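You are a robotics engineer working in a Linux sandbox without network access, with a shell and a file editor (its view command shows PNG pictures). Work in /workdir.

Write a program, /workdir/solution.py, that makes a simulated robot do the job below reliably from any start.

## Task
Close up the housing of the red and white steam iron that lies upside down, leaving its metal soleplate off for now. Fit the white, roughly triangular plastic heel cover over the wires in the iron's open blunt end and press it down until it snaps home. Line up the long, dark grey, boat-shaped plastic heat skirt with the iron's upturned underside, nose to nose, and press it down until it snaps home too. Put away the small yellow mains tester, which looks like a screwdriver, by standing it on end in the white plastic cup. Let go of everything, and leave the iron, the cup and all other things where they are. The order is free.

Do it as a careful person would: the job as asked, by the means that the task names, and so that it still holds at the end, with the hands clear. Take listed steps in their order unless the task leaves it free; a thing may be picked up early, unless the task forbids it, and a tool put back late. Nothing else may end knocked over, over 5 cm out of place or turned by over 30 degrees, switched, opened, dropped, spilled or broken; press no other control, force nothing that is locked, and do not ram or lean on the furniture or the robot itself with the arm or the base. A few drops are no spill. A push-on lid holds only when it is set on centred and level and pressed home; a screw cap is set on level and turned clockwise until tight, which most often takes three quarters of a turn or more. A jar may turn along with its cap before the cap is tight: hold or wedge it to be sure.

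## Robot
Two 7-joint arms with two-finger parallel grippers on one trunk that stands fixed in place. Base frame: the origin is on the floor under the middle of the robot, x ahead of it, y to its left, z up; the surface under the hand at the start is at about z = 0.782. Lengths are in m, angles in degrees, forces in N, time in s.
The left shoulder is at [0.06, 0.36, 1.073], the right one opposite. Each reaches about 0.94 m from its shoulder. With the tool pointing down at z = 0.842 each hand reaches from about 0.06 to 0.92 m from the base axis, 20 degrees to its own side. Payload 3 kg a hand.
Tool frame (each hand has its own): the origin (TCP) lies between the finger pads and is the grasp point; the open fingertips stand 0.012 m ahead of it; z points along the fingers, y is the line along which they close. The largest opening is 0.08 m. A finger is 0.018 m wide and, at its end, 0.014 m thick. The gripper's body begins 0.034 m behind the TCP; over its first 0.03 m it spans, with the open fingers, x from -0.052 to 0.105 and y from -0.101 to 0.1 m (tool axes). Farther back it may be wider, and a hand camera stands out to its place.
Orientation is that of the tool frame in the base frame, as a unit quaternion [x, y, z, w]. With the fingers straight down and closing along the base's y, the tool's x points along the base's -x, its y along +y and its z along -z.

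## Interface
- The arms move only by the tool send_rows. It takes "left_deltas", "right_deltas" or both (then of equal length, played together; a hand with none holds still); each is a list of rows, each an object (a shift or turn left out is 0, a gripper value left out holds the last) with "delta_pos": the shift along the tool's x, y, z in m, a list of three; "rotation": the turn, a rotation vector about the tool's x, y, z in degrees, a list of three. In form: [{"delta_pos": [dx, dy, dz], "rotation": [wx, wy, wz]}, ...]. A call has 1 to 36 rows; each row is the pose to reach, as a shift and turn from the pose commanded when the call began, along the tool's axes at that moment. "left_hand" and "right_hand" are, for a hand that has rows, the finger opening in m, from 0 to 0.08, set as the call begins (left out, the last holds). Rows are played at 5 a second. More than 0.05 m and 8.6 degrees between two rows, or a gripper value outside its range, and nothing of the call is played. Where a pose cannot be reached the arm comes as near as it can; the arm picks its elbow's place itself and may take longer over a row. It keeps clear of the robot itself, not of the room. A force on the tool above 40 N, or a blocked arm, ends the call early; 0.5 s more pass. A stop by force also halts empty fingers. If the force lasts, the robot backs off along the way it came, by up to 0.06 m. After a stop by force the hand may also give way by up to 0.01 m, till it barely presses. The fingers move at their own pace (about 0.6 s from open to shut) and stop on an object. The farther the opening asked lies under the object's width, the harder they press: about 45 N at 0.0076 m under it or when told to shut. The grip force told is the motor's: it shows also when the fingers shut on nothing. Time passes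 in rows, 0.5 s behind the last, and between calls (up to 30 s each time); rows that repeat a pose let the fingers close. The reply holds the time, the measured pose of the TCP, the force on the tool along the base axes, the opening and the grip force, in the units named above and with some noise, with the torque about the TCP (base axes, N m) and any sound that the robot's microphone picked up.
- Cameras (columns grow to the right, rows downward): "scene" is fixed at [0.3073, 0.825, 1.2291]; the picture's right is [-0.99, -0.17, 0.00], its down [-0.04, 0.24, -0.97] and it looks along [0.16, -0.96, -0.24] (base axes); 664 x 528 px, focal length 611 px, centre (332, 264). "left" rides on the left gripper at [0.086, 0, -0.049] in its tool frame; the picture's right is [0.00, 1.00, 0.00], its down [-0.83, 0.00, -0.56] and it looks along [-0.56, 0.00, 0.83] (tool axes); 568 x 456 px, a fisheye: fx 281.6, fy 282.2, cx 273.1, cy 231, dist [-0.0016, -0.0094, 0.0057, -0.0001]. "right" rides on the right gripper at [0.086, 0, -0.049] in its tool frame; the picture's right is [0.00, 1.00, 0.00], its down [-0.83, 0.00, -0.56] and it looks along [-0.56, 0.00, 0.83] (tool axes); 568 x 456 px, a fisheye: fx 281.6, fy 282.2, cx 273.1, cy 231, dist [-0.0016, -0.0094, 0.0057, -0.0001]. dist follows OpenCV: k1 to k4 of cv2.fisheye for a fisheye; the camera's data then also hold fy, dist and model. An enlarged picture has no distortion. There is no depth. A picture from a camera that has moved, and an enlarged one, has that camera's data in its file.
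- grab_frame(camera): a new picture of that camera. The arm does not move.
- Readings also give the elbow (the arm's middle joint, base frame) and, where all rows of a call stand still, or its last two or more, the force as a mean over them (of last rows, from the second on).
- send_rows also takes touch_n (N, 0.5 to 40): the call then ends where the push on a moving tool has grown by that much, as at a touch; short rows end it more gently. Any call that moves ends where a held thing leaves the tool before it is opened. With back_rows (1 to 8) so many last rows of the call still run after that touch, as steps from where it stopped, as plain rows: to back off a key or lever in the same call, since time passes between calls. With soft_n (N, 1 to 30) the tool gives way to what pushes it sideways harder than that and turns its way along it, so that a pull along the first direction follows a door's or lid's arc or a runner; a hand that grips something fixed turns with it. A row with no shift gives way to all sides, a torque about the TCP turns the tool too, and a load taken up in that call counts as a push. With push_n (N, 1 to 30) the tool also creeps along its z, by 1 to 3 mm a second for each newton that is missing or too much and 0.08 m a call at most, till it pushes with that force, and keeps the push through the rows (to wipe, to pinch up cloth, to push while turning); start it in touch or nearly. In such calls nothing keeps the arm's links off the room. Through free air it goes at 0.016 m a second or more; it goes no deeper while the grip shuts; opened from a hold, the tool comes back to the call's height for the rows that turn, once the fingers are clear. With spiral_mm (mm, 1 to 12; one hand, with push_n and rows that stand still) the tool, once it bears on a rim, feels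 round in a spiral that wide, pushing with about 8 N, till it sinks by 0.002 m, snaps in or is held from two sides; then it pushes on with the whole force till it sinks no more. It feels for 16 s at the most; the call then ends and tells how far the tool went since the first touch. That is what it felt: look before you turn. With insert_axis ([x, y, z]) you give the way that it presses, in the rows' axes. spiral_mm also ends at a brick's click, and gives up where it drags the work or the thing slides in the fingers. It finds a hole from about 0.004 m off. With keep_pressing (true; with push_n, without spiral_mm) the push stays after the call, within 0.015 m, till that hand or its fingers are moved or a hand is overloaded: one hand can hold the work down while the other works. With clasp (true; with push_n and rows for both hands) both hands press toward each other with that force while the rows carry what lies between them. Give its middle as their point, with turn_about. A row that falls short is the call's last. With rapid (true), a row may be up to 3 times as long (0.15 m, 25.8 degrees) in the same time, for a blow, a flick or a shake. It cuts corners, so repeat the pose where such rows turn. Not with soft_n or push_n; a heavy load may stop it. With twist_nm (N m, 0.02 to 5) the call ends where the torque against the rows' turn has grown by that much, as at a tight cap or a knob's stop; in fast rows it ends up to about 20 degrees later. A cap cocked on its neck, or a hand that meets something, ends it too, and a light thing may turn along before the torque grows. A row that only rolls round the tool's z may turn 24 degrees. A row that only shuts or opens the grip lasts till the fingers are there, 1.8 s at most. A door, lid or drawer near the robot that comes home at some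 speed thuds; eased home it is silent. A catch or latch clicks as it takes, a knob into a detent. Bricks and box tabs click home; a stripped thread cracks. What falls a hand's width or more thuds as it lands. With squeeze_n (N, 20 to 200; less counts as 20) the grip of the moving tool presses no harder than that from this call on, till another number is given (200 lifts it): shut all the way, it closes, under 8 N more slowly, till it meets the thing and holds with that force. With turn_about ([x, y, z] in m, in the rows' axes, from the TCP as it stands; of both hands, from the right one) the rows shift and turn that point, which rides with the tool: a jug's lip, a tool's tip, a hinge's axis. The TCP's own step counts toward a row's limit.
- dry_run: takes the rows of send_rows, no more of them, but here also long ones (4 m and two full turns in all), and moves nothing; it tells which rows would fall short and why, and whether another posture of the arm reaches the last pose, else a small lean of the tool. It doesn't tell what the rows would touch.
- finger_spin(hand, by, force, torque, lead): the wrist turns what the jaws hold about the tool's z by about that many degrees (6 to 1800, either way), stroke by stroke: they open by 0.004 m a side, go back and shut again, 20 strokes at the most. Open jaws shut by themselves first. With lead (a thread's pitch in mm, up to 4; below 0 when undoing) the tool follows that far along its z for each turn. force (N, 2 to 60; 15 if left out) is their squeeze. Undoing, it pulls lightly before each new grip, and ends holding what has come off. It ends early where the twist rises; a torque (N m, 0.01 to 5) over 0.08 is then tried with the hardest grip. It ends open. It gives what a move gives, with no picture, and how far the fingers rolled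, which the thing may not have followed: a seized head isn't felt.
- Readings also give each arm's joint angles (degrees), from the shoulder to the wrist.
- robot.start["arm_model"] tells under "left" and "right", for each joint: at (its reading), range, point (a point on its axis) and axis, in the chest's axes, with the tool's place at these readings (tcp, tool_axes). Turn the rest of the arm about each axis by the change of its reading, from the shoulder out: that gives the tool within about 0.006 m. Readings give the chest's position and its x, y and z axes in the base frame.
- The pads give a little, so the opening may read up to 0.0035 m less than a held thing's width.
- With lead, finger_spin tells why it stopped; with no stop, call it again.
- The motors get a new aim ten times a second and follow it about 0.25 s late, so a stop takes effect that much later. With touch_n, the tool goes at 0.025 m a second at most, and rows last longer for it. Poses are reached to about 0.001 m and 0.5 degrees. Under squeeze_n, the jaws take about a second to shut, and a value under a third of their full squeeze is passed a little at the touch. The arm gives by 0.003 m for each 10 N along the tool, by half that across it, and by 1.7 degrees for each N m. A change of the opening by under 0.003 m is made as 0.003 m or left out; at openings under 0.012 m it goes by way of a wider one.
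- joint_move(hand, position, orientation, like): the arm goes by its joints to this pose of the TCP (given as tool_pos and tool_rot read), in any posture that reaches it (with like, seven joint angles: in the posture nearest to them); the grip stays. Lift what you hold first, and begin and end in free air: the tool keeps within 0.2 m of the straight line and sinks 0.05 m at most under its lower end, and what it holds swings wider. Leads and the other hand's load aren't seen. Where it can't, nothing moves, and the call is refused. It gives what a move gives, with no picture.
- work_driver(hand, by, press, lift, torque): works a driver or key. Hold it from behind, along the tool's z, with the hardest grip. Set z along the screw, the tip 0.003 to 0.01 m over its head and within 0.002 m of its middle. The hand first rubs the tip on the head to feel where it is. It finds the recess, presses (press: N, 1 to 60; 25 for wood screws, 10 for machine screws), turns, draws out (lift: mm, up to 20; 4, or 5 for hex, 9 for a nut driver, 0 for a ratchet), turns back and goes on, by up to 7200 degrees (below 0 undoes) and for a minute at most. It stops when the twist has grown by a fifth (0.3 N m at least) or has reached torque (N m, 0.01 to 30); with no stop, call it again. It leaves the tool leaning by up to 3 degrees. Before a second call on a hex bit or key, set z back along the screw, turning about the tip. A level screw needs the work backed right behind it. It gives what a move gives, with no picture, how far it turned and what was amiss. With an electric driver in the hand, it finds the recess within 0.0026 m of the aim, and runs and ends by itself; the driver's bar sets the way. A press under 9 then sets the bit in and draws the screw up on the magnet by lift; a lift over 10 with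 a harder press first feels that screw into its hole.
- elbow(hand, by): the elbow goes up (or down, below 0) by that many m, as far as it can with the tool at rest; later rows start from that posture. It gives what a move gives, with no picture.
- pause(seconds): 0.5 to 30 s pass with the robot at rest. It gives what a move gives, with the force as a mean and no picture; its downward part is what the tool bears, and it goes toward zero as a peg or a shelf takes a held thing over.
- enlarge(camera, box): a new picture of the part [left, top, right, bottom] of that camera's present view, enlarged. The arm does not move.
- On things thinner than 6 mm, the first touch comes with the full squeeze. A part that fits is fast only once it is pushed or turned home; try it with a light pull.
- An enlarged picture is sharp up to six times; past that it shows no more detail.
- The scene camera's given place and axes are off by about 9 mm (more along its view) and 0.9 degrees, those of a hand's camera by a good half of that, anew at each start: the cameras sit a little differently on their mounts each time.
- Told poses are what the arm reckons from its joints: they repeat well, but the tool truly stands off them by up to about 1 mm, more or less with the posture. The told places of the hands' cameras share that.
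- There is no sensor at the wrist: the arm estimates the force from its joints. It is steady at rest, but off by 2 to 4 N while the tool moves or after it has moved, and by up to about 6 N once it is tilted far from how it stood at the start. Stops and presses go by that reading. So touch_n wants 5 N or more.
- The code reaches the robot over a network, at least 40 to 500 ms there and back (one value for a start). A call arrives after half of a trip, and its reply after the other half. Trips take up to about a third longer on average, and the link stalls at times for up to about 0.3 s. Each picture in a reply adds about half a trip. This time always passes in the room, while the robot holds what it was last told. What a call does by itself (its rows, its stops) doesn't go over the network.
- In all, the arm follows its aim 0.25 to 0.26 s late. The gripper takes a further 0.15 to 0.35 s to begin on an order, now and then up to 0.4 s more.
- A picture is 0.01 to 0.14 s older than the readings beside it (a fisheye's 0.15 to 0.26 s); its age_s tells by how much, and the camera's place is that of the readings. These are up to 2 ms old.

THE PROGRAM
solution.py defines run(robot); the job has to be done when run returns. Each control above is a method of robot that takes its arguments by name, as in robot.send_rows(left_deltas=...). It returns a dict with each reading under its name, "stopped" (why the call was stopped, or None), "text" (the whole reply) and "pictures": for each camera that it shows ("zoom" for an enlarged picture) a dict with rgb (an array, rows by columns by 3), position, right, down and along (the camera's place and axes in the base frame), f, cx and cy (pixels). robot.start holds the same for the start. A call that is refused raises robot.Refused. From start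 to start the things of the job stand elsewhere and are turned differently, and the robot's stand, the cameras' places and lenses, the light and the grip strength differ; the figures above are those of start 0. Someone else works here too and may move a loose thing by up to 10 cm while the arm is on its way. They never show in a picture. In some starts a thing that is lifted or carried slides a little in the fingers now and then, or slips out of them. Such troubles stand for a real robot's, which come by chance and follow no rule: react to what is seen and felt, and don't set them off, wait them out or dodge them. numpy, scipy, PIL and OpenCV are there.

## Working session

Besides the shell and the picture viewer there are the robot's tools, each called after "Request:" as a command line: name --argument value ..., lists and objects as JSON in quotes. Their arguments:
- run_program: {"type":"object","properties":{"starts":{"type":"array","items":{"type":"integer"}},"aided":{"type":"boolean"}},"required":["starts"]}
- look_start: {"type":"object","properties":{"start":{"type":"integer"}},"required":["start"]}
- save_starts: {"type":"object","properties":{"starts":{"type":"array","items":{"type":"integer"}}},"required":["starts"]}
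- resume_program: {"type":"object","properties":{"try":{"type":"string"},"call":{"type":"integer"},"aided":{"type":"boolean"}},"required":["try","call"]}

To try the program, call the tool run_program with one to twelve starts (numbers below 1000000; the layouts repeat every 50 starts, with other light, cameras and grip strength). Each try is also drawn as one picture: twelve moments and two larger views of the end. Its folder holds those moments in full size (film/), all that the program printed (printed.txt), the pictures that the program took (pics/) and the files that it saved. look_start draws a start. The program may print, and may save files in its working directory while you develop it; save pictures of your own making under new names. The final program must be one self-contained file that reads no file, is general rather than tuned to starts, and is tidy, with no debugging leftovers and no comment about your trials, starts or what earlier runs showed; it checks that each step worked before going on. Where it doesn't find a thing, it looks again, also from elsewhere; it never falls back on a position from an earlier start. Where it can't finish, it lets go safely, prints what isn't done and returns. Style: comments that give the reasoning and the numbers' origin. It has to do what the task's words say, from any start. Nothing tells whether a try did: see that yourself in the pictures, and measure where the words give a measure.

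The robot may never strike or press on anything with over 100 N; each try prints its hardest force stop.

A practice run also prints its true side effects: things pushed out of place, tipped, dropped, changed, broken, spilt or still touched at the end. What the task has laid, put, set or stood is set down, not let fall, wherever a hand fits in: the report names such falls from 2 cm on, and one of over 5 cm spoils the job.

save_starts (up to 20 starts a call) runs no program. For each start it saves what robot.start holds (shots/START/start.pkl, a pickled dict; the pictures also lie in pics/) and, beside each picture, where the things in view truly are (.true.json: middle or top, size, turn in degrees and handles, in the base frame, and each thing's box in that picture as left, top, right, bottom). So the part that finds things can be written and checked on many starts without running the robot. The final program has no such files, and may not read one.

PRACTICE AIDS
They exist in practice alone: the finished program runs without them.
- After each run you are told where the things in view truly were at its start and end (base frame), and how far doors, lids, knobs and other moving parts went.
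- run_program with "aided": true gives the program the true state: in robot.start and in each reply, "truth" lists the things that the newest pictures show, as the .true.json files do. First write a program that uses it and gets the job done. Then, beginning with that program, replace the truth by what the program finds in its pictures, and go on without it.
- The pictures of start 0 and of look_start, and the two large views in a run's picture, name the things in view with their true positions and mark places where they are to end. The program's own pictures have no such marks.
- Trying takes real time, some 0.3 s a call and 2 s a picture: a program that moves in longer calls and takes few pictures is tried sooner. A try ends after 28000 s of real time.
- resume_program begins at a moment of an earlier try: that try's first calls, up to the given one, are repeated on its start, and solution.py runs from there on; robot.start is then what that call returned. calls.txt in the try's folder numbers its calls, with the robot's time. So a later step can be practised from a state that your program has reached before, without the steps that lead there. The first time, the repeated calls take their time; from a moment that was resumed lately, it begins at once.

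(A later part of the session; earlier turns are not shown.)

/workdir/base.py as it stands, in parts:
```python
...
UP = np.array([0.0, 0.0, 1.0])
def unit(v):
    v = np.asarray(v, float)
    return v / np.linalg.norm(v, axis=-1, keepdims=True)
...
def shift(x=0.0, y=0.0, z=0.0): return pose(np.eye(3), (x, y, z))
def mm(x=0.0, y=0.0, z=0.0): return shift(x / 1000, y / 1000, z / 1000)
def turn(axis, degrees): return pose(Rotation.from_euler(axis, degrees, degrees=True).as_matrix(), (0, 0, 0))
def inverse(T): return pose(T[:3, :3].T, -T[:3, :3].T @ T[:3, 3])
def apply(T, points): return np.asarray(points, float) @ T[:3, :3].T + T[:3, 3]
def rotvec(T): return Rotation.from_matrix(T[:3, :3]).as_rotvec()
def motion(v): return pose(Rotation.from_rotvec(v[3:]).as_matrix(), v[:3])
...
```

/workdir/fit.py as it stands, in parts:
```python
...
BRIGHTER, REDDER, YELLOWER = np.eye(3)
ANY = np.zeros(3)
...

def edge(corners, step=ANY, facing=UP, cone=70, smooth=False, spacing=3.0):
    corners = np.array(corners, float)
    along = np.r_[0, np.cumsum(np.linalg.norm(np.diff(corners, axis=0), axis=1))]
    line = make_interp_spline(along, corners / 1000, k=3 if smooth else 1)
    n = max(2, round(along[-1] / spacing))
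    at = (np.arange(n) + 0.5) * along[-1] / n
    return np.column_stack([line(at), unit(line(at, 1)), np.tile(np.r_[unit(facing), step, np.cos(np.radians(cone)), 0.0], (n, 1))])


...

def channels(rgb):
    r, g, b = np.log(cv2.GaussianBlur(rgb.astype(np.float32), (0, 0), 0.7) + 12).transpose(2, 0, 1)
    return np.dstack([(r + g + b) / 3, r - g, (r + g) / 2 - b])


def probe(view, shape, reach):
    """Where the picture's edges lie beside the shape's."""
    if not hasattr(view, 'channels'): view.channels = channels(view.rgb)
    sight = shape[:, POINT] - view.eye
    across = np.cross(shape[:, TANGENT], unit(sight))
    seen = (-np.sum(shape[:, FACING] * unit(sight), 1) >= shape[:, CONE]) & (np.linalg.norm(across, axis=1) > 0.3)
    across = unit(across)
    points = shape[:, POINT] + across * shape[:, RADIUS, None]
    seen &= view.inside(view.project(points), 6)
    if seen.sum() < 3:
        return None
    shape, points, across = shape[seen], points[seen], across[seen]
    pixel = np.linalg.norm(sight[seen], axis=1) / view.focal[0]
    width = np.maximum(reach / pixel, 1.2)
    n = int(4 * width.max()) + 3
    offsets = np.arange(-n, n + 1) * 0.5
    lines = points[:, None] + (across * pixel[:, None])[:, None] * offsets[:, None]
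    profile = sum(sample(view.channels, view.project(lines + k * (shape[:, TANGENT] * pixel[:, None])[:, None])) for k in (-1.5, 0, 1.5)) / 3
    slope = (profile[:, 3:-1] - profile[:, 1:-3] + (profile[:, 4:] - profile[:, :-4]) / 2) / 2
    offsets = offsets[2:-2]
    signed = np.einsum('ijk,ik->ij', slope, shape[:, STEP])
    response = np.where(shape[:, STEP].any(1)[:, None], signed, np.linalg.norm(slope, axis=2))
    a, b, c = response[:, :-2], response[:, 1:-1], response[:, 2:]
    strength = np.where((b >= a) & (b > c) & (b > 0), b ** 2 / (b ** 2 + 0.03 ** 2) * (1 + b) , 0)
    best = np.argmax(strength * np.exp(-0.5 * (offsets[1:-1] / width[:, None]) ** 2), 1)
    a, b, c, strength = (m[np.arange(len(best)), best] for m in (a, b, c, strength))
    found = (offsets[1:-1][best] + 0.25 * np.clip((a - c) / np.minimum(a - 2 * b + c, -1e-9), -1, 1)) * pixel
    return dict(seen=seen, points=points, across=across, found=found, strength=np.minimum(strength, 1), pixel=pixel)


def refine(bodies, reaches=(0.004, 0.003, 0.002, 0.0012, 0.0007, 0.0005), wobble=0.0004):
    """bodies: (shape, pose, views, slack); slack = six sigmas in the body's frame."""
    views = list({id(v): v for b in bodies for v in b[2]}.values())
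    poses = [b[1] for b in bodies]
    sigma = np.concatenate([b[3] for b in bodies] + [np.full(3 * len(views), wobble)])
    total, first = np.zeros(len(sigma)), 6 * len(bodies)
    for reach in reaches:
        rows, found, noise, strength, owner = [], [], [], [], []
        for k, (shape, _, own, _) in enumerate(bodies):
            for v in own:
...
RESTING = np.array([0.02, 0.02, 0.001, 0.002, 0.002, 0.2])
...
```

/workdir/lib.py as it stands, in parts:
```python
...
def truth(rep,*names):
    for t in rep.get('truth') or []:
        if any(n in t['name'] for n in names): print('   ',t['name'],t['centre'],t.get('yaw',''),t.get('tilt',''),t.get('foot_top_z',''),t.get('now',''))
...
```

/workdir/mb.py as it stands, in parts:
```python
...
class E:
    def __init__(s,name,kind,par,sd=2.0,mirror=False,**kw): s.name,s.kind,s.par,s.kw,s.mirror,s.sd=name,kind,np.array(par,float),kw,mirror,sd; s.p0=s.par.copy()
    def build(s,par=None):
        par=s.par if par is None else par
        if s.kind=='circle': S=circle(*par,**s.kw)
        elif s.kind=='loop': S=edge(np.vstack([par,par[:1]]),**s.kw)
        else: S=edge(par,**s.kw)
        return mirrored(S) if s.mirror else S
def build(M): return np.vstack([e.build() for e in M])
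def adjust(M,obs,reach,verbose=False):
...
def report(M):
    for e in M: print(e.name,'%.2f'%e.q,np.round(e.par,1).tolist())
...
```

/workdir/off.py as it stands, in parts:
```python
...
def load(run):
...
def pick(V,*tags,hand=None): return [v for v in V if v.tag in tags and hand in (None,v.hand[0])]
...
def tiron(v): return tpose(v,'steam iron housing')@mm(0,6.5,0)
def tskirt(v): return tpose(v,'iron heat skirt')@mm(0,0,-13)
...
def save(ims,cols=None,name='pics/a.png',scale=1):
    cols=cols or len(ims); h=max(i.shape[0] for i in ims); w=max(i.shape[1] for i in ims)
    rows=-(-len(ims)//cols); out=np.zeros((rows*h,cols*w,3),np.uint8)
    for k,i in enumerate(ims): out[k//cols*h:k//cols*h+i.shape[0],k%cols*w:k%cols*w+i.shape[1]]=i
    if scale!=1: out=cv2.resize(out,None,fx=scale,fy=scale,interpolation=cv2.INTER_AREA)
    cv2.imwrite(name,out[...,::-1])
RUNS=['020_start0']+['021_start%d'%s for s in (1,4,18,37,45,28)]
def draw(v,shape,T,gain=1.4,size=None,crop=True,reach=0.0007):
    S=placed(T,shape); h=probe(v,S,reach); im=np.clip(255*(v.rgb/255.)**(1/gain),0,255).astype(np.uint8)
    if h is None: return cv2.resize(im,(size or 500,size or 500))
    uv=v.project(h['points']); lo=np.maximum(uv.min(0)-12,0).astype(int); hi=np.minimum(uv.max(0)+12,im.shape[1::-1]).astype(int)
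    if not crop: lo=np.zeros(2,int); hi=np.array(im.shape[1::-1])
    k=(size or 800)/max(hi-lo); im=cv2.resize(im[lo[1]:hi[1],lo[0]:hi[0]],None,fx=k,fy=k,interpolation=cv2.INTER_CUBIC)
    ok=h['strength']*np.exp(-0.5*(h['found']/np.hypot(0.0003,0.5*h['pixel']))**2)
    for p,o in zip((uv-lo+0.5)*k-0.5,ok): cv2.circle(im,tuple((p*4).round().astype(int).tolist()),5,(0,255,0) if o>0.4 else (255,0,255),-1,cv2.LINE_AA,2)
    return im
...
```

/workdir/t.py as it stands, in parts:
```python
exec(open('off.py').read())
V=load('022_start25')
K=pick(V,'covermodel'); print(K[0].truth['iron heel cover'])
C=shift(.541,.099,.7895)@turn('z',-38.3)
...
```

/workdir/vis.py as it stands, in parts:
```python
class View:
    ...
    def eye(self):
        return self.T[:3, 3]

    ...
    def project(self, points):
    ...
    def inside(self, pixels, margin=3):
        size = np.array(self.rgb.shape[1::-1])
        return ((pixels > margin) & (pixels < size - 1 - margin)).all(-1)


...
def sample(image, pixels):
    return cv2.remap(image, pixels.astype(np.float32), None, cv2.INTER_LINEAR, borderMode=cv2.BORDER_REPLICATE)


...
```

View /workdir/pics/a.png

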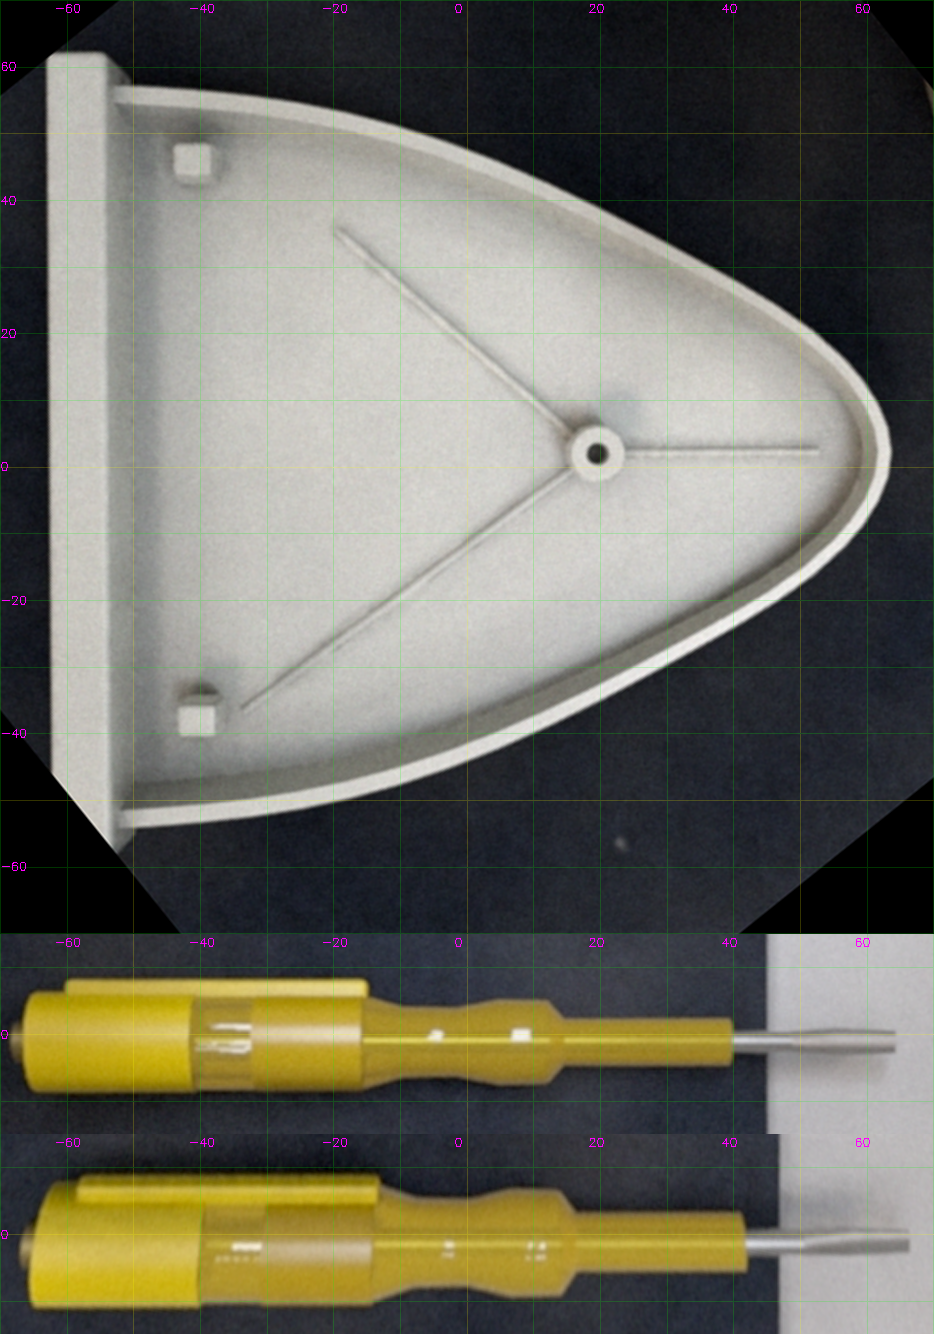

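```bash
cd /workdir && python - <<'E'
s=open('fit.py').read()
s=s.replace('''def edge(corners, step=ANY, facing=UP, cone=70, smooth=False, spacing=3.0):''','''def edge(corners, step=ANY, facing=UP, cone=70, smooth=False, spacing=3.0, flare=0):''')
s=s.replace('''    return np.column_stack([line(at), unit(line(at, 1)), np.tile(np.r_[unit(facing), step, np.cos(np.radians(cone)), 0.0], (n, 1))])''','''    tangent = unit(line(at, 1))
    facing = Rotation.from_rotvec(tangent * flare, degrees=True).apply(unit(facing))
    return np.column_stack([line(at), tangent, facing, np.tile(np.r_[step, np.cos(np.radians(cone)), 0.0], (n, 1))])''')
open('fit.py','w').write(s)
E
cat > mc.py <<'E'
exec(open('mb.py').read())
V=load('022_start25'); C0=shift(.541,.099,.7895)@turn('z',-38.3)
O=[(63,0),(61,7.7),(51,18.6),(31,30.8),(1,45.3),(-29,53.4),(-54,55.5)]
I_=[(60.6,0),(58.9,6.6),(49.5,16.7),(29.9,28.7),(0.1,43.1),(-29.4,51),(-54,53.1)]
z=lambda L,h:[(x,y,h) for x,y in L]
sd=np.array([1.5,1.5,1.0])
M=[E('outer','open',z(O,4.5),sd,mirror=True,smooth=True,flare=45,cone=110),
 E('foot','open',z(O,-7.5),sd,mirror=True,smooth=True,flare=135,cone=110),
 E('inner','open',z(I_,4.5),sd,mirror=True,smooth=True,flare=-35,cone=45,step=-BRIGHTER),
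 E('bar a','open',[(-63,60,7.5),(-63,0,7.5)],0.7,mirror=True,flare=45,cone=110),
 E('bar b','open',[(-55,0,7.5),(-55,60,7.5)],0.7,mirror=True,flare=45,cone=70),
 E('bar c','open',[(-55,60,7.5),(-63,60,7.5)],0.7,mirror=True,flare=45,cone=110,spacing=2),
 E('bar d','open',[(-63,60,-7.5),(-63,0,-7.5)],0.7,mirror=True,flare=135,cone=110),
 E('boss','circle',(18.5,0,4.5,4),1,step=BRIGHTER,cone=60),
 E('hole','circle',(18.5,0,4.5,1.5),1,step=-BRIGHTER,cone=60,spacing=1.2),
 E('block','loop',z([(-44.5,39.5),(-39,39.5),(-39,44.5),(-44.5,44.5)],2),1,mirror=True,step=BRIGHTER,cone=50,spacing=2),
]
K=pick(V,'covermodel','cover')[:6]
P=[C0]*len(K)
for it,reach in enumerate((0.001,0.001,0.001,0.0007,0.0007,0.0005,0.0005)):
    P=[refine([(build(M),T,[v],RESTING)],reaches=(0.003,0.002,0.001,0.0005) if it==0 else (0.001,0.0005),wobble=1e-5)[0][0] for v,T in zip(K,P)]
    adjust(M,list(zip(K,P)),reach)
report(M); S=build(M)
for T in P: D=inverse(C0)@T; print(D[:3,3]*1000,np.degrees(rotvec(D)))
save([draw(v,S,T,size=560,crop=False,gain=1) for v,T in zip(K,P)],3)
E
python mc.py
```

```text
outer 0.97 [[63.0, -0.0, 4.5], [60.8, 7.6, 4.6], [51.0, 18.6, 4.6], [31.0, 30.9, 4.5], [1.0, 45.4, 4.6], [-28.9, 53.7, 4.5], [-54.0, 55.8, 4.5]]
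foot 0.62 [[63.0, -0.0, -7.5], [61.0, 7.7, -7.5], [50.7, 18.2, -7.4], [31.0, 30.8, -7.5], [0.8, 44.8, -7.4], [-29.0, 53.5, -7.5], [-54.0, 55.5, -7.5]]
inner 0.93 [[60.6, 0.0, 4.5], [58.9, 6.6, 4.4], [49.6, 16.9, 4.4], [29.9, 28.7, 4.4], [0.0, 42.9, 4.4], [-29.4, 50.8, 4.4], [-54.0, 52.9, 4.3]]
bar a 0.97 [[-62.9, 60.0, 7.6], [-62.9, 0.0, 7.7]]
bar b 0.83 [[-54.1, -0.0, 7.4], [-54.0, 60.0, 7.3]]
bar c 0.92 [[-55.0, 60.2, 7.8], [-63.0, 60.0, 7.7]]Traceback (most recent call last):
  File "/workdir/mc.py", line 23, in <module>
    report(M); S=build(M)
    ~~~~~~^^^
  File "<string>", line 34, in report
AttributeError: 'E' object has no attribute 'q'
```

View /workdir/pics/a.png

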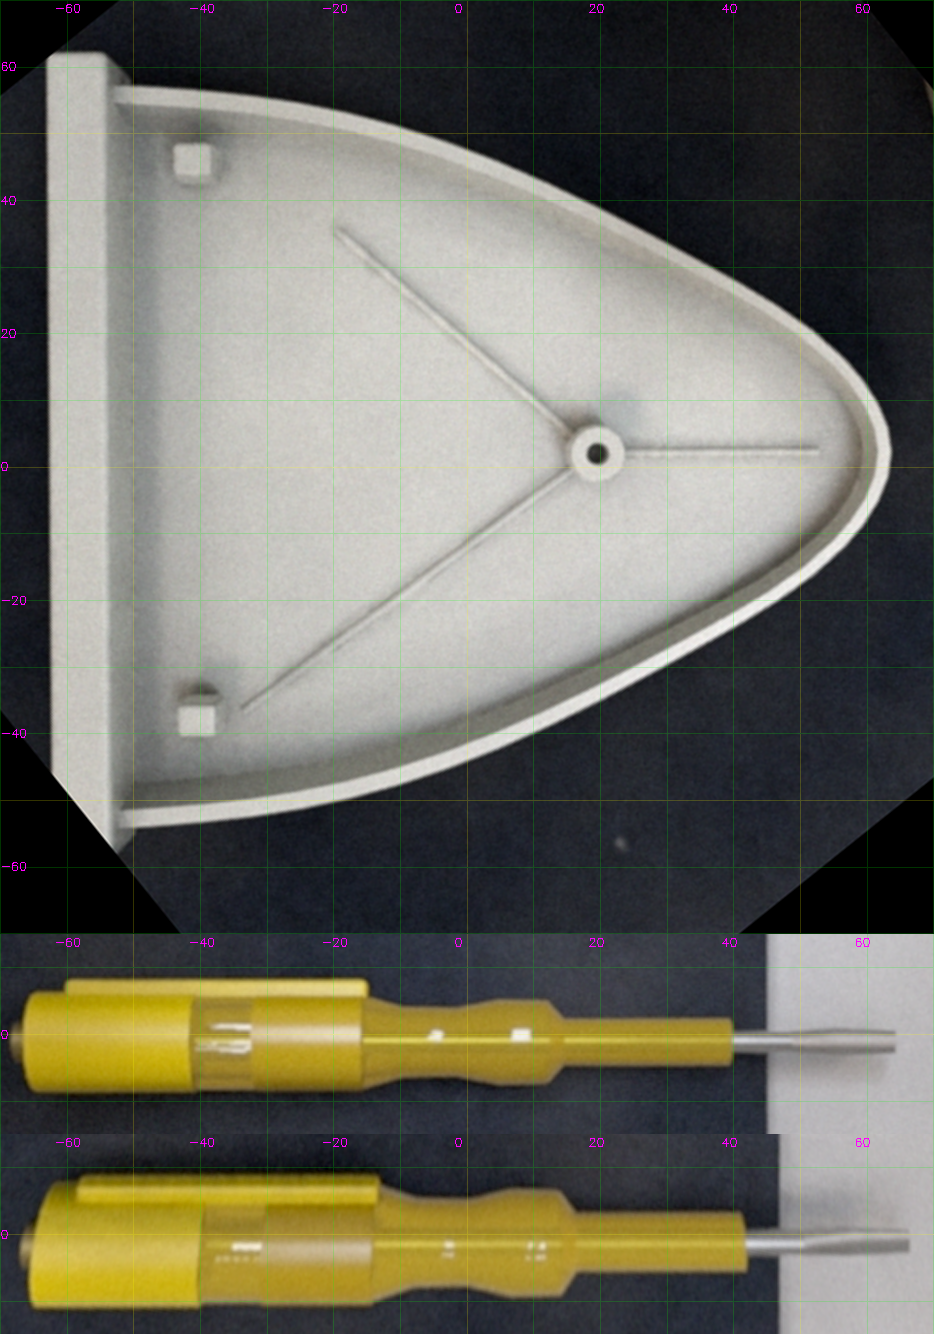

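```bash
cd /workdir && sed -i 's/; s.p0=s.par.copy()$/; s.p0=s.par.copy(); s.q=0/' mb.py && python mc.py | tail -11
```

```text
bar c 0.92 [[-55.0, 60.2, 7.8], [-63.0, 60.0, 7.7]]
bar d 0.00 [[-63.0, 60.0, -7.5], [-63.0, 0.0, -7.5]]
boss 0.69 [18.7, -0.0, 4.2, 4.0]
hole 0.95 [18.7, -0.0, 4.3, 1.4]
block 0.28 [[-45.0, 39.4, 2.0], [-39.4, 39.4, 2.1], [-39.4, 44.4, 2.4], [-44.9, 44.4, 2.2]]
[ 0.93  1.91 -0.23] [-0.01 -0.05  0.37]
[0.51 1.52 0.29] [0.16 0.11 0.46]
[ 1.39  0.89 -0.61] [ 0.12 -0.04  0.5 ]
[-0.25  1.28  0.39] [-0.03  0.12  0.5 ]
[-0.4   0.46  0.08] [0.05 0.02 0.29]
[0.43 1.51 1.24] [0.03 0.05 0.46]
```

```bash
cd /workdir && cat > t.py <<'E'
exec(open('off.py').read())
V=load('021_start1')
g=lambda v: np.clip(255*(cv2.resize(v.rgb,(568,456))/255.)**(1/1.3),0,255).astype(np.uint8)
K=pick(V,'pregrip','hover','present','handed','behind','near',hand='r')+pick(V,'hover','near',hand='l')
print([(v.tag,v.hand,v.rgb.shape) for v in K])
save([g(v) for v in K],3)
E
python t.py
```

```text
[('pregrip', 'right', (456, 568, 3)), ('pregrip', 'right', (456, 568, 3)), ('hover', 'right', (456, 568, 3)), ('present', 'right', (456, 568, 3)), ('handed', 'right', (456, 568, 3)), ('behind', 'right', (456, 568, 3)), ('near', 'right', (456, 568, 3)), ('hover', 'left', (568, 568, 3)), ('near', 'left', (568, 568, 3))]
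```

View /workdir/pics/a.png

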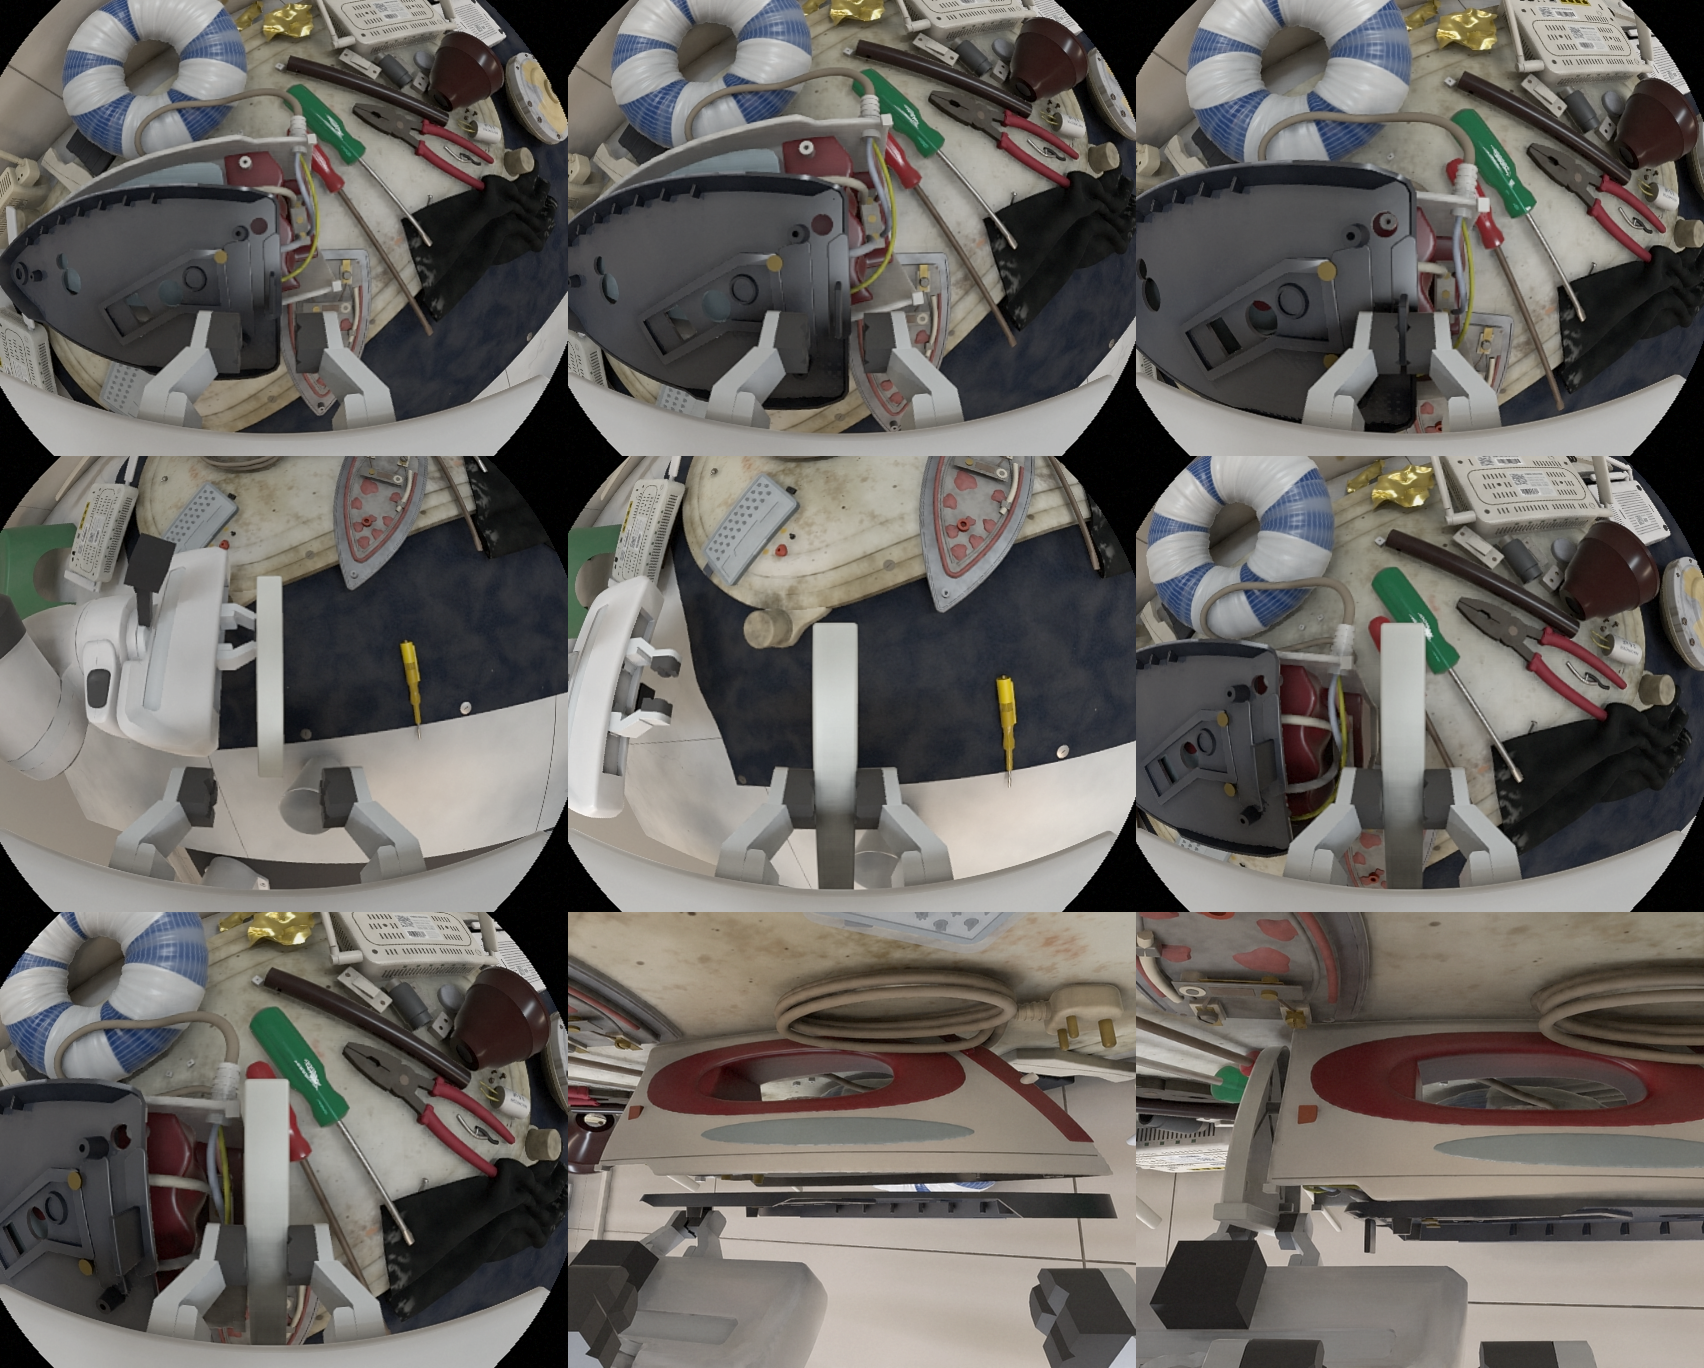

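```bash
cd /workdir && cat > see.py <<'E'
import functools
from scipy.interpolate import make_interp_spline
from scipy.ndimage import maximum_filter
BRIGHTER, REDDER, YELLOWER = np.eye(3)
ANY = np.zeros(3)
POINT, TANGENT, FACING, STEP, CONE, RADIUS = slice(0, 3), slice(3, 6), slice(6, 9), slice(9, 12), 12, 13


def edge(corners, step=ANY, facing=UP, flare=0, cone=70, smooth=False, spacing=3.0, radius=0.0):
    corners = np.array(corners, float)
    along = np.r_[0, np.cumsum(np.linalg.norm(np.diff(corners, axis=0), axis=1))]
    line = make_interp_spline(along, corners / 1000, k=3 if smooth else 1)
    n = max(2, round(along[-1] / spacing))
    at = (np.arange(n) + 0.5) * along[-1] / n
    tangent = unit(line(at, 1))
    facing = Rotation.from_rotvec(tangent * flare, degrees=True).apply(unit(facing))
    radius = np.interp(at, along, np.broadcast_to(radius, along.shape)) / 1000
    return np.column_stack([line(at), tangent, facing, np.tile(np.r_[step, np.cos(np.radians(cone))], (n, 1)), radius])


def circle(x, y, z, radius, spacing=2.0, **options):
    a = np.linspace(0, 2 * np.pi, 13)
    return edge(np.column_stack([x + radius * np.cos(a), y + radius * np.sin(a), z + 0 * a]), smooth=True, spacing=spacing, **options)


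def placed(T, shape):
    shape = shape.copy()
    shape[:, POINT] = apply(T, shape[:, POINT])
    for part in (TANGENT, FACING):
        shape[:, part] = shape[:, part] @ T[:3, :3].T
    return shape


def mirrored(*edges):
    shape = np.vstack(edges)
    return np.vstack([shape, shape * np.r_[1, -1, 1, -1, 1, -1, 1, -1, 1, 1, 1, 1, 1, 1]])


def level(corners, z):
    return [(x, y, z) for x, y in corners]


FLANK = dict(facing=(0, 1, -0.6), smooth=True, cone=65)
HOUSING = np.vstack([mirrored(
    edge([(-34.8, 26.4, -46.5), (-72.6, 26.7, -45.4), (-104.3, 26.6, -40), (-120.1, 27.3, -32.9), (-127.1, 29.4, -23.8),
          (-126.6, 32.8, -11.7), (-115.2, 39.7, 2.5), (-87.2, 45.4, 13.6), (-29.1, 49.9, 19.8), (28.8, 41.7, 18.1),
          (58.4, 30.9, 12.1), (74.3, 21.3, 2.4), (77.8, 13.1, -11.9), (69.8, 11.9, -25.6)], REDDER, **FLANK),
    edge([(78.1, 29.8, 31.9), (61.8, 35, 28.7), (25.1, 44.7, 25.3), (-19.7, 50.8, 25), (-51.6, 52.8, 27.8), (-67.6, 53, 31.7)],
         (-0.7, -0.2, -0.7), **FLANK),
    edge([(-68.1, 53.1, 33.8), (-52.3, 55.6, 39.3), (-15.5, 56.8, 44), (32, 50, 44.7), (63.7, 40.4, 42.4), (79.8, 32.4, 39.1)],
         (-0.7, -0.2, -0.7), **FLANK),
    edge([(85.1, 7.3, -20.7), (108.6, 7.8, 7.4), (128.3, 7.7, 36.2)], REDDER, (0.4, 1, -0.6), cone=65),
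    edge([(-103, -52.8, 52), (-124, -50.7, 52)], BRIGHTER, (0, 0.2, 1), cone=45, spacing=1.5),
    edge(level([(-143, -53.4), (-137, -53.4), (-137, -46.2), (-143, -46.2), (-143, -53.4)], 55.6), BRIGHTER, cone=45, spacing=1.5))])
UNDERSIDE = mirrored(
    circle(-93.1, -41.6, 50.3, 4.3, step=BRIGHTER, cone=50),
    edge([(29.9, -46.3, 61), (-10, -53.3, 60.6), (-50, -55.8, 60), (-85, -55, 60.8)], BRIGHTER, (0, 0.2, 1), cone=50, smooth=True))
SKIRT = np.vstack([
    edge([(-102.7, -59.4, 14), (-69.1, -62.5, 15.2), (-35.2, -62.8, 15.1), (-1.4, -59.8, 15.2), (37.3, -51.3, 15.1),
          (75.9, -38, 12.6), (100.2, -25.9, 11.6), (120.2, -12.9, 12.7)], cone=65, smooth=True),
    edge([(120.2, 15.1, 11), (102.3, 25.4, 13.7), (84.9, 35.3, 12.4)], cone=65),
    edge([(67.8, 42.2, 3.2), (39.8, 52.3, 3.4), (9.9, 59.6, 3.6), (-20.2, 63.4, 3.6)], cone=65, smooth=True),
    edge([(-32.3, 63.5, 11.4), (-54.5, 63.7, 11.9), (-78.5, 62.9, 10.6), (-102.7, 60.5, 10.5)], cone=65, smooth=True),
    edge([(-103.6, -53.7, 4.2), (-70.3, -56.3, 4.7), (-34.9, -56.5, 4.5), (0.5, -53, 4.7), (40.6, -44.2, 2.7), (80, -26.9, 5.4),
          (100.3, -17.5, 2.7), (117.6, -7.7, 1.1)], BRIGHTER, (0, 0.4, 1), cone=60, smooth=True),
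    edge([(117, 7.3, 3.1), (97.7, 18.7, 4.1), (79.1, 29, 2.6)], BRIGHTER, (0, -0.6, 1), cone=55),
    edge([(-40, 60.4, 3.4), (-70.2, 59.8, 3), (-103.4, 56.9, 2.5)], BRIGHTER, (0, -0.6, 1), cone=55),
    edge([(-123.2, -32.9, 2.8), (-123.2, -47.9, 2.9)], cone=60),
    edge([(-122.9, 47.9, 3.1), (-124.7, 26, 3.2)], cone=60),
    edge([(-115.2, 56.6, 1.9), (-70.2, 62.7, 1.8), (-19.8, 63, 1.9), (30.7, 54.7, 1.9), (81, 36.1, 2), (116.8, 15, 1.7)],
         BRIGHTER, (0, 1, -0.6), cone=60, smooth=True),
    mirrored(circle(-90.2, 20, 6.9, 4, 1.5, step=YELLOWER), circle(-102.1, 34, 15.7, 1.1, 1.2, step=-BRIGHTER, cone=45)),
    circle(-113.1, -38.9, 3, 5, cone=45), circle(-54.1, 4.6, 2.7, 8.8, cone=50), circle(33.1, 2, 2.3, 10.3, cone=60),
    circle(-71.6, -5.6, 3.4, 8.2, step=-BRIGHTER, cone=40),
    edge(level([(-38.9, 19.5), (-28.8, 6.3), (-17, 12), (-27.2, 27.9), (-38.9, 19.5)], 3), cone=55)])
OUTLINE = [(63, 0), (60.8, 7.6), (51, 18.6), (31, 30.9), (1, 45.4), (-29, 53.7), (-54, 55.8)]
BAR = level([(-54, 60), (-63, 60), (-63, 0)], 7.5), level([(-54, 60), (-63, 60), (-63, 0)], -7.5)
COVER = np.vstack([mirrored(
    edge(level(OUTLINE, 4.5), flare=45, cone=110, smooth=True),
    edge(level(OUTLINE, -7.5), flare=135, cone=110, smooth=True),
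    edge(level([(60.6, 0), (58.9, 6.6), (49.6, 16.9), (29.9, 28.7), (0, 42.9), (-29.4, 50.8), (-54, 52.9)], 4.4),
         -BRIGHTER, flare=-35, cone=45, smooth=True),
    edge(BAR[0], flare=45, cone=110), edge(BAR[1], flare=135, cone=110),
    edge([(-54, 0, 7.5), (-54, 60, 7.5)], flare=45),
    edge([(-63, 60, 7.5), (-63, 60, -7.5)], facing=(-1, 1, 0), cone=110, spacing=1.5)),
    circle(18.7, 0, 4.3, 4, step=BRIGHTER, cone=60), circle(18.7, 0, 4.3, 1.4, 1.0, step=-BRIGHTER, cone=60)])
TESTER = np.vstack([mirrored(
    edge([(x, 0, 0) for x in (-64, -14, -2, 8, 14, 16.5, 42)], YELLOWER, cone=180, radius=(-7.2, -7, -5.2, -6.3, -6.3, -3.6, -3.6)))] +
    [placed(mm(x) @ turn('y', way), circle(0, 0, 0, r, 1.5, step=-YELLOWER, flare=90, cone=60)) for x, way, r in ((-64.5, -90, 6.8), (42, 90, 3.6))])
CUP = np.vstack([circle(0, 0, 98, 36.8, 4), circle(0, 0, 98, 35, 4, step=-BRIGHTER), circle(0, 0, 0, 27.5, 4, flare=90, cone=75)])


def channels(rgb):
    r, g, b = np.log(cv2.GaussianBlur(rgb.astype(np.float32), (0, 0), 0.7) + 12).transpose(2, 0, 1)
    return np.dstack([(r + g + b) / 3, r - g, (r + g) / 2 - b])


def outline(shape, eye):
    sight = unit(shape[:, POINT] - eye)
    left = np.cross(shape[:, TANGENT], sight)
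    seen = (-np.sum(shape[:, FACING] * sight, 1) >= shape[:, CONE]) & (np.linalg.norm(left, axis=1) > 0.3)
    left = unit(left)
    return shape[:, POINT] + left * shape[:, RADIUS, None], left, seen


def slopes(view, step, blur):
    if not hasattr(view, 'channels'): view.channels = channels(view.rgb)
    image = (view.channels @ np.float32(step))[..., None] if any(step) else view.channels
    down, right = np.gradient(image, axis=(0, 1))
    slope = right + 1j * down
    power = np.sum(right ** 2 + down ** 2, 2) + FAINT ** 2
    field = slope[..., 0] / np.sqrt(power) if any(step) else np.sum(slope ** 2, 2) / power
    return cv2.GaussianBlur(np.dstack([field.real, field.imag]), (0, 0), blur)
FAINT = 0.03


def search(shape, frame, views, span, turns, cell, keep=3):
    n, rim = int(span / cell), int(np.linalg.norm(shape[:, :2], axis=1).max() / cell) + 5
    ticks = cell * np.arange(-n - rim, n + rim + 1)
    x, y = np.meshgrid(ticks, ticks)

    @functools.cache
    def fields(step):
        return [slopes(v, step, 0.6 * cell * v.focal[0] / np.linalg.norm(v.eye - frame[:3, 3])) for v in views]

    @functools.cache
    def layer(k):
        points = apply(frame, np.stack([x, y, np.full_like(x, k * cell)], -1))
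        out = []
        for v in views:
            pixels = v.project(points)
            moved = [(v.project(points + 1e-4 * axis) - pixels) @ (1, 1j) for axis in frame[:3, :3].T]
            out.append((pixels, v.inside(pixels), np.complex64(moved)))
        return out

    @functools.cache
    def sampled(k, step):
        return [sample(field, pixels).view(np.complex64)[..., 0] * inside for field, (pixels, inside, _) in zip(fields(step), layer(k))]

    @functools.cache
    def support(k, step, tangent, seen):
        total = np.zeros(x.shape, np.float32)
        for slope, (_, _, moved), sees in zip(sampled(k, step), layer(k), seen):
            if sees:
                right = 1j * np.tensordot(np.float32(tangent), moved, 1).conj()
                total += (slope * (right / (np.abs(right) + 1e-9)) ** (1 if any(step) else 2)).real
        return total

    eyes = apply(inverse(frame), [v.eye for v in views])
    score = np.zeros((len(turns), 2 * n + 1, 2 * n + 1), np.float32)
    for total, degrees in zip(score, turns):
        turned = placed(turn('z', degrees), shape)
        seen = np.transpose([outline(turned, eye)[2] for eye in eyes])
        cells = np.round(outline(turned, eyes.mean(0))[0] / cell).astype(int) + (rim, rim, 0)
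        for row, (i, j, k), sees in zip(turned, cells, seen):
            if sees.any():
                total += support(k, tuple(row[STEP]), tuple(np.round(row[TANGENT] * 4)), tuple(sees))[j:j + 2 * n + 1, i:i + 2 * n + 1]
    peaks = np.argwhere((score == maximum_filter(score, 7)) & (score >= 0.5 * score.max()))
    peaks = peaks[np.argsort(-score[tuple(peaks.T)])[:keep]]
    search.scores = score[tuple(peaks.T)]
    return [frame @ shift((i - n) * cell, (j - n) * cell) @ turn('z', turns[t]) for t, j, i in peaks]


def probe(view, shape, reach):
    if not hasattr(view, 'channels'): view.channels = channels(view.rgb)
    points, left, seen = outline(shape, view.eye)
    seen &= view.inside(view.project(points), 6)
    if seen.sum() < 3:
        return None
    shape, points, across = shape[seen], points[seen], left[seen]
    pixel = np.linalg.norm(points - view.eye, axis=1) / view.focal[0]
    width = np.maximum(reach / pixel, 1.2)
    n = int(4 * width.max()) + 3
    offsets = np.arange(-n, n + 1) * 0.5
    lines = points[:, None] + (across * pixel[:, None])[:, None] * offsets[:, None]
    profile = sum(sample(view.channels, view.project(lines + k * (shape[:, TANGENT] * pixel[:, None])[:, None])) for k in (-1.5, 0, 1.5)) / 3
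    slope = (profile[:, 3:-1] - profile[:, 1:-3] + (profile[:, 4:] - profile[:, :-4]) / 2) / 2
    offsets = offsets[2:-2]
    signed = np.einsum('ijk,ik->ij', slope, shape[:, STEP])
    response = np.where(shape[:, STEP].any(1)[:, None], signed, np.linalg.norm(slope, axis=2))
    a, b, c = response[:, :-2], response[:, 1:-1], response[:, 2:]
    strength = np.where((b >= a) & (b > c) & (b > 0), b ** 2 / (b ** 2 + FAINT ** 2) * (1 + b), 0)
    best = np.argmax(strength * np.exp(-0.5 * (offsets[1:-1] / width[:, None]) ** 2), 1)
    a, b, c, strength = (m[np.arange(len(best)), best] for m in (a, b, c, strength))
    found = (offsets[1:-1][best] + 0.25 * np.clip((a - c) / np.minimum(a - 2 * b + c, -1e-9), -1, 1)) * pixel
    return dict(seen=seen, points=points, across=across, found=found, strength=np.minimum(strength, 1), pixel=pixel)


def refine(bodies, hand=None, reaches=(0.003, 0.002, 0.0012, 0.0007, 0.0005)):
    """bodies: (shape, pose, views, slack); slack = six sigmas in the body's frame."""
    views = list(dict.fromkeys(v for b in bodies for v in b[2]))
    poses = [b[1] for b in bodies]
    sigma = np.concatenate([b[3] for b in bodies] + [np.full(3, 0.0002 if v.hand == hand else 0.0015) for v in views])
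    total, first = np.zeros(len(sigma)), 6 * len(bodies)
    for reach in reaches:
        rows, found, noise, strength, owner = [], [], [], [], []
        for k, (shape, _, own, _) in enumerate(bodies):
            for v in own:
                i = first + 3 * views.index(v)
                T = shift(*total[i:i + 3]) @ poses[k]
                hit = probe(v, placed(T, shape), reach)
                if hit is None: continue
                J = np.zeros((len(hit['found']), len(sigma)))
                local = hit['across'] @ T[:3, :3]
                J[:, 6 * k:6 * k + 6] = np.c_[local, np.cross(apply(inverse(T), hit['points']), local)]
                J[:, i:i + 3] = hit['across']
                rows.append(J); found.append(hit['found']); noise.append(np.hypot(0.0003, 0.5 * hit['pixel'])); strength.append(hit['strength']); owner.append(np.full(len(J), k))
        if not rows: return poses, np.zeros(len(bodies))
        J, found, noise, strength, owner = np.vstack(rows), *map(np.concatenate, (found, noise, strength, owner))
        step = np.zeros(len(sigma))
        for _ in range(5):
            weight = strength / noise ** 2 / (1 + ((found - J @ step) / np.maximum(noise, reach / 2)) ** 2) ** 2
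            H = J.T @ (J * weight[:, None]) / 4 + np.diag(sigma ** -2.0)
            step = np.linalg.solve(H, J.T @ (weight * found) / 4 - total / sigma ** 2)
        total += step
        poses = [T @ motion(step[6 * k:6 * k + 6]) for k, T in enumerate(poses)]
    agree = strength * np.exp(-0.5 * ((found - J @ step) / noise) ** 2)
    refine.sd = np.sqrt(np.diag(np.linalg.inv(H))); refine.shifts = total[first:].reshape(-1, 3)
    return poses, np.array([agree[owner == k].sum() / max(20, np.sum(owner == k)) for k in range(len(bodies))])
RESTING = np.array([0.02, 0.02, 0.001, 0.002, 0.002, 0.2])
LOOSE = np.array([0.02, 0.02, 0.02, 0.1, 0.1, 0.2])
E
sed -i "1s/fit.py/see.py/" off.py
cat >> off.py <<'E'
def err(T,T0):
    D=inverse(T0)@T; return np.r_[D[:3,3]*1000,np.degrees(rotvec(D))].round(1)
def tcover(v):
    t=v.truth['iron heel cover']; return shift(*t['centre'][:2],.7895)@turn('z',t['yaw']+17.7)
def ttester(v):
    t=v.truth['yellow mains tester']; return shift(*t['centre'][:2],.7885)@turn('z',t['yaw']-90)
def tcup(v): return shift(*v.truth['plastic cup']['centre'][:2],.782)
E
cat > t.py <<'E'
exec(open('off.py').read())
for run in RUNS[:3]:
    V=load(run); S=pick(V,'survey'); v=S[-1]
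    for name,shape,frame,span,turns,T0 in (('cover',COVER,shift(.55,0,.7895),.33,np.arange(0,360,5),tcover(v)),('tester',TESTER,shift(.55,0,.7885),.33,np.arange(0,360,5),ttester(v)),
        ('cup',CUP,shift(.45,0,.782),.33,[0],tcup(v)),('skirt',SKIRT,shift(.8,0,.928),.25,np.arange(0,360,3),tskirt(v)),('housing',HOUSING,shift(.8,0,.867),.25,np.arange(0,360,3),tiron(v))):
        t=time.time(); c=search(shape,frame,S,span,turns,0.004); t=time.time()-t
        r=[refine([(shape,T,S,RESTING)]) for T in c]
        print(run,name,'%.1fs'%t,search.scores.round(0),[q[1][0].round(2).item() for q in r],err(c[0],T0),err(r[0][0][0],T0))
E
python t.py
```

```text
020_start0 cover 3.8s [1249.  873.  848.] [0.57, 0.24, 0.25] [0.2 1.4 0.  0.  0.  3.3] [ 1.   0.1  0.9 -0.   0.1  0.4]
020_start0 tester 4.0s [623. 535. 463.] [0.43, 0.5, 0.39] [-0.  2.  0.  0.  0. -0.] [-1.7  1.8  0.3  0.   0.   1.3]
020_start0 cup 1.0s [405.] [0.4] [-1.  1.  0.  0.  0.  0.] [-0.2 -0.2  0.2 -0.  -0.  -0.1]
020_start0 skirt 5.3s [1109.] [0.64] [-2.8  0.6  0.   0.   0.   0. ] [ 0.4  0.5 -0.1  0.1  0.   0.1]
020_start0 housing 6.3s [284. 145. 142.] [0.68, 0.19, 0.2] [0.2 7.8 0.  0.  0.  3. ] [ 0.5  1.  -0.6 -0.   0.   0.1]
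021_start1 cover 3.7s [1083.  783.  737.] [0.6, 0.26, 0.23] [ 1.4 -0.2  0.   0.   0.  -1.7] [1.5 0.3 0.6 0.1 0.1 0.2]
021_start1 tester 4.0s [626. 488. 441.] [0.55, 0.34, 0.34] [-0.  0.  0.  0.  0. -0.] [-1.7 -1.1  0.1 -0.   0.  -0.8]
021_start1 cup 1.0s [435.] [0.5] [1. 0. 0. 0. 0. 0.] [ 0.8  0.1 -0.5 -0.  -0.  -0.2]
021_start1 skirt 5.3s [1188.] [0.67] [ 1.1 -1.7  0.   0.   0.   0. ] [ 0.6 -0.3 -0.1  0.  -0.   0.1]
021_start1 housing 6.2s [303.] [0.76] [ 1.6 -0.3  0.   0.   0.   0. ] [-0.2 -0.4 -0.5 -0.1 -0.  -0.2]
021_start4 cover 3.5s [1262.  905.  885.] [0.49, 0.21, 0.23] [-1.4  0.2  0.   0.   0.   3.3] [ 0.8 -1.3  1.3  0.1  0.1  0.4]
021_start4 tester 3.7s [606. 547. 460.] [0.41, 0.44, 0.36] [-2.  2.  0.  0.  0. -0.] [-1.4  1.7  0.5 -0.   0.  -0.1]
021_start4 cup 0.9s [270.] [0.38] [-1.  1.  0.  0.  0.  0.] [-0.8 -0.1  0.2  0.  -0.   0.4]
021_start4 skirt 5.0s [953. 484.] [0.62, 0.14] [1.7 1.1 0.  0.  0.  0. ] [ 0.7  0.6 -0.9  0.   0.   0.1]
021_start4 housing 5.6s [273.] [0.53] [1. 6. 0. 0. 0. 3.] [-0.3  0.5 -1.2 -0.  -0.   0. ]
```

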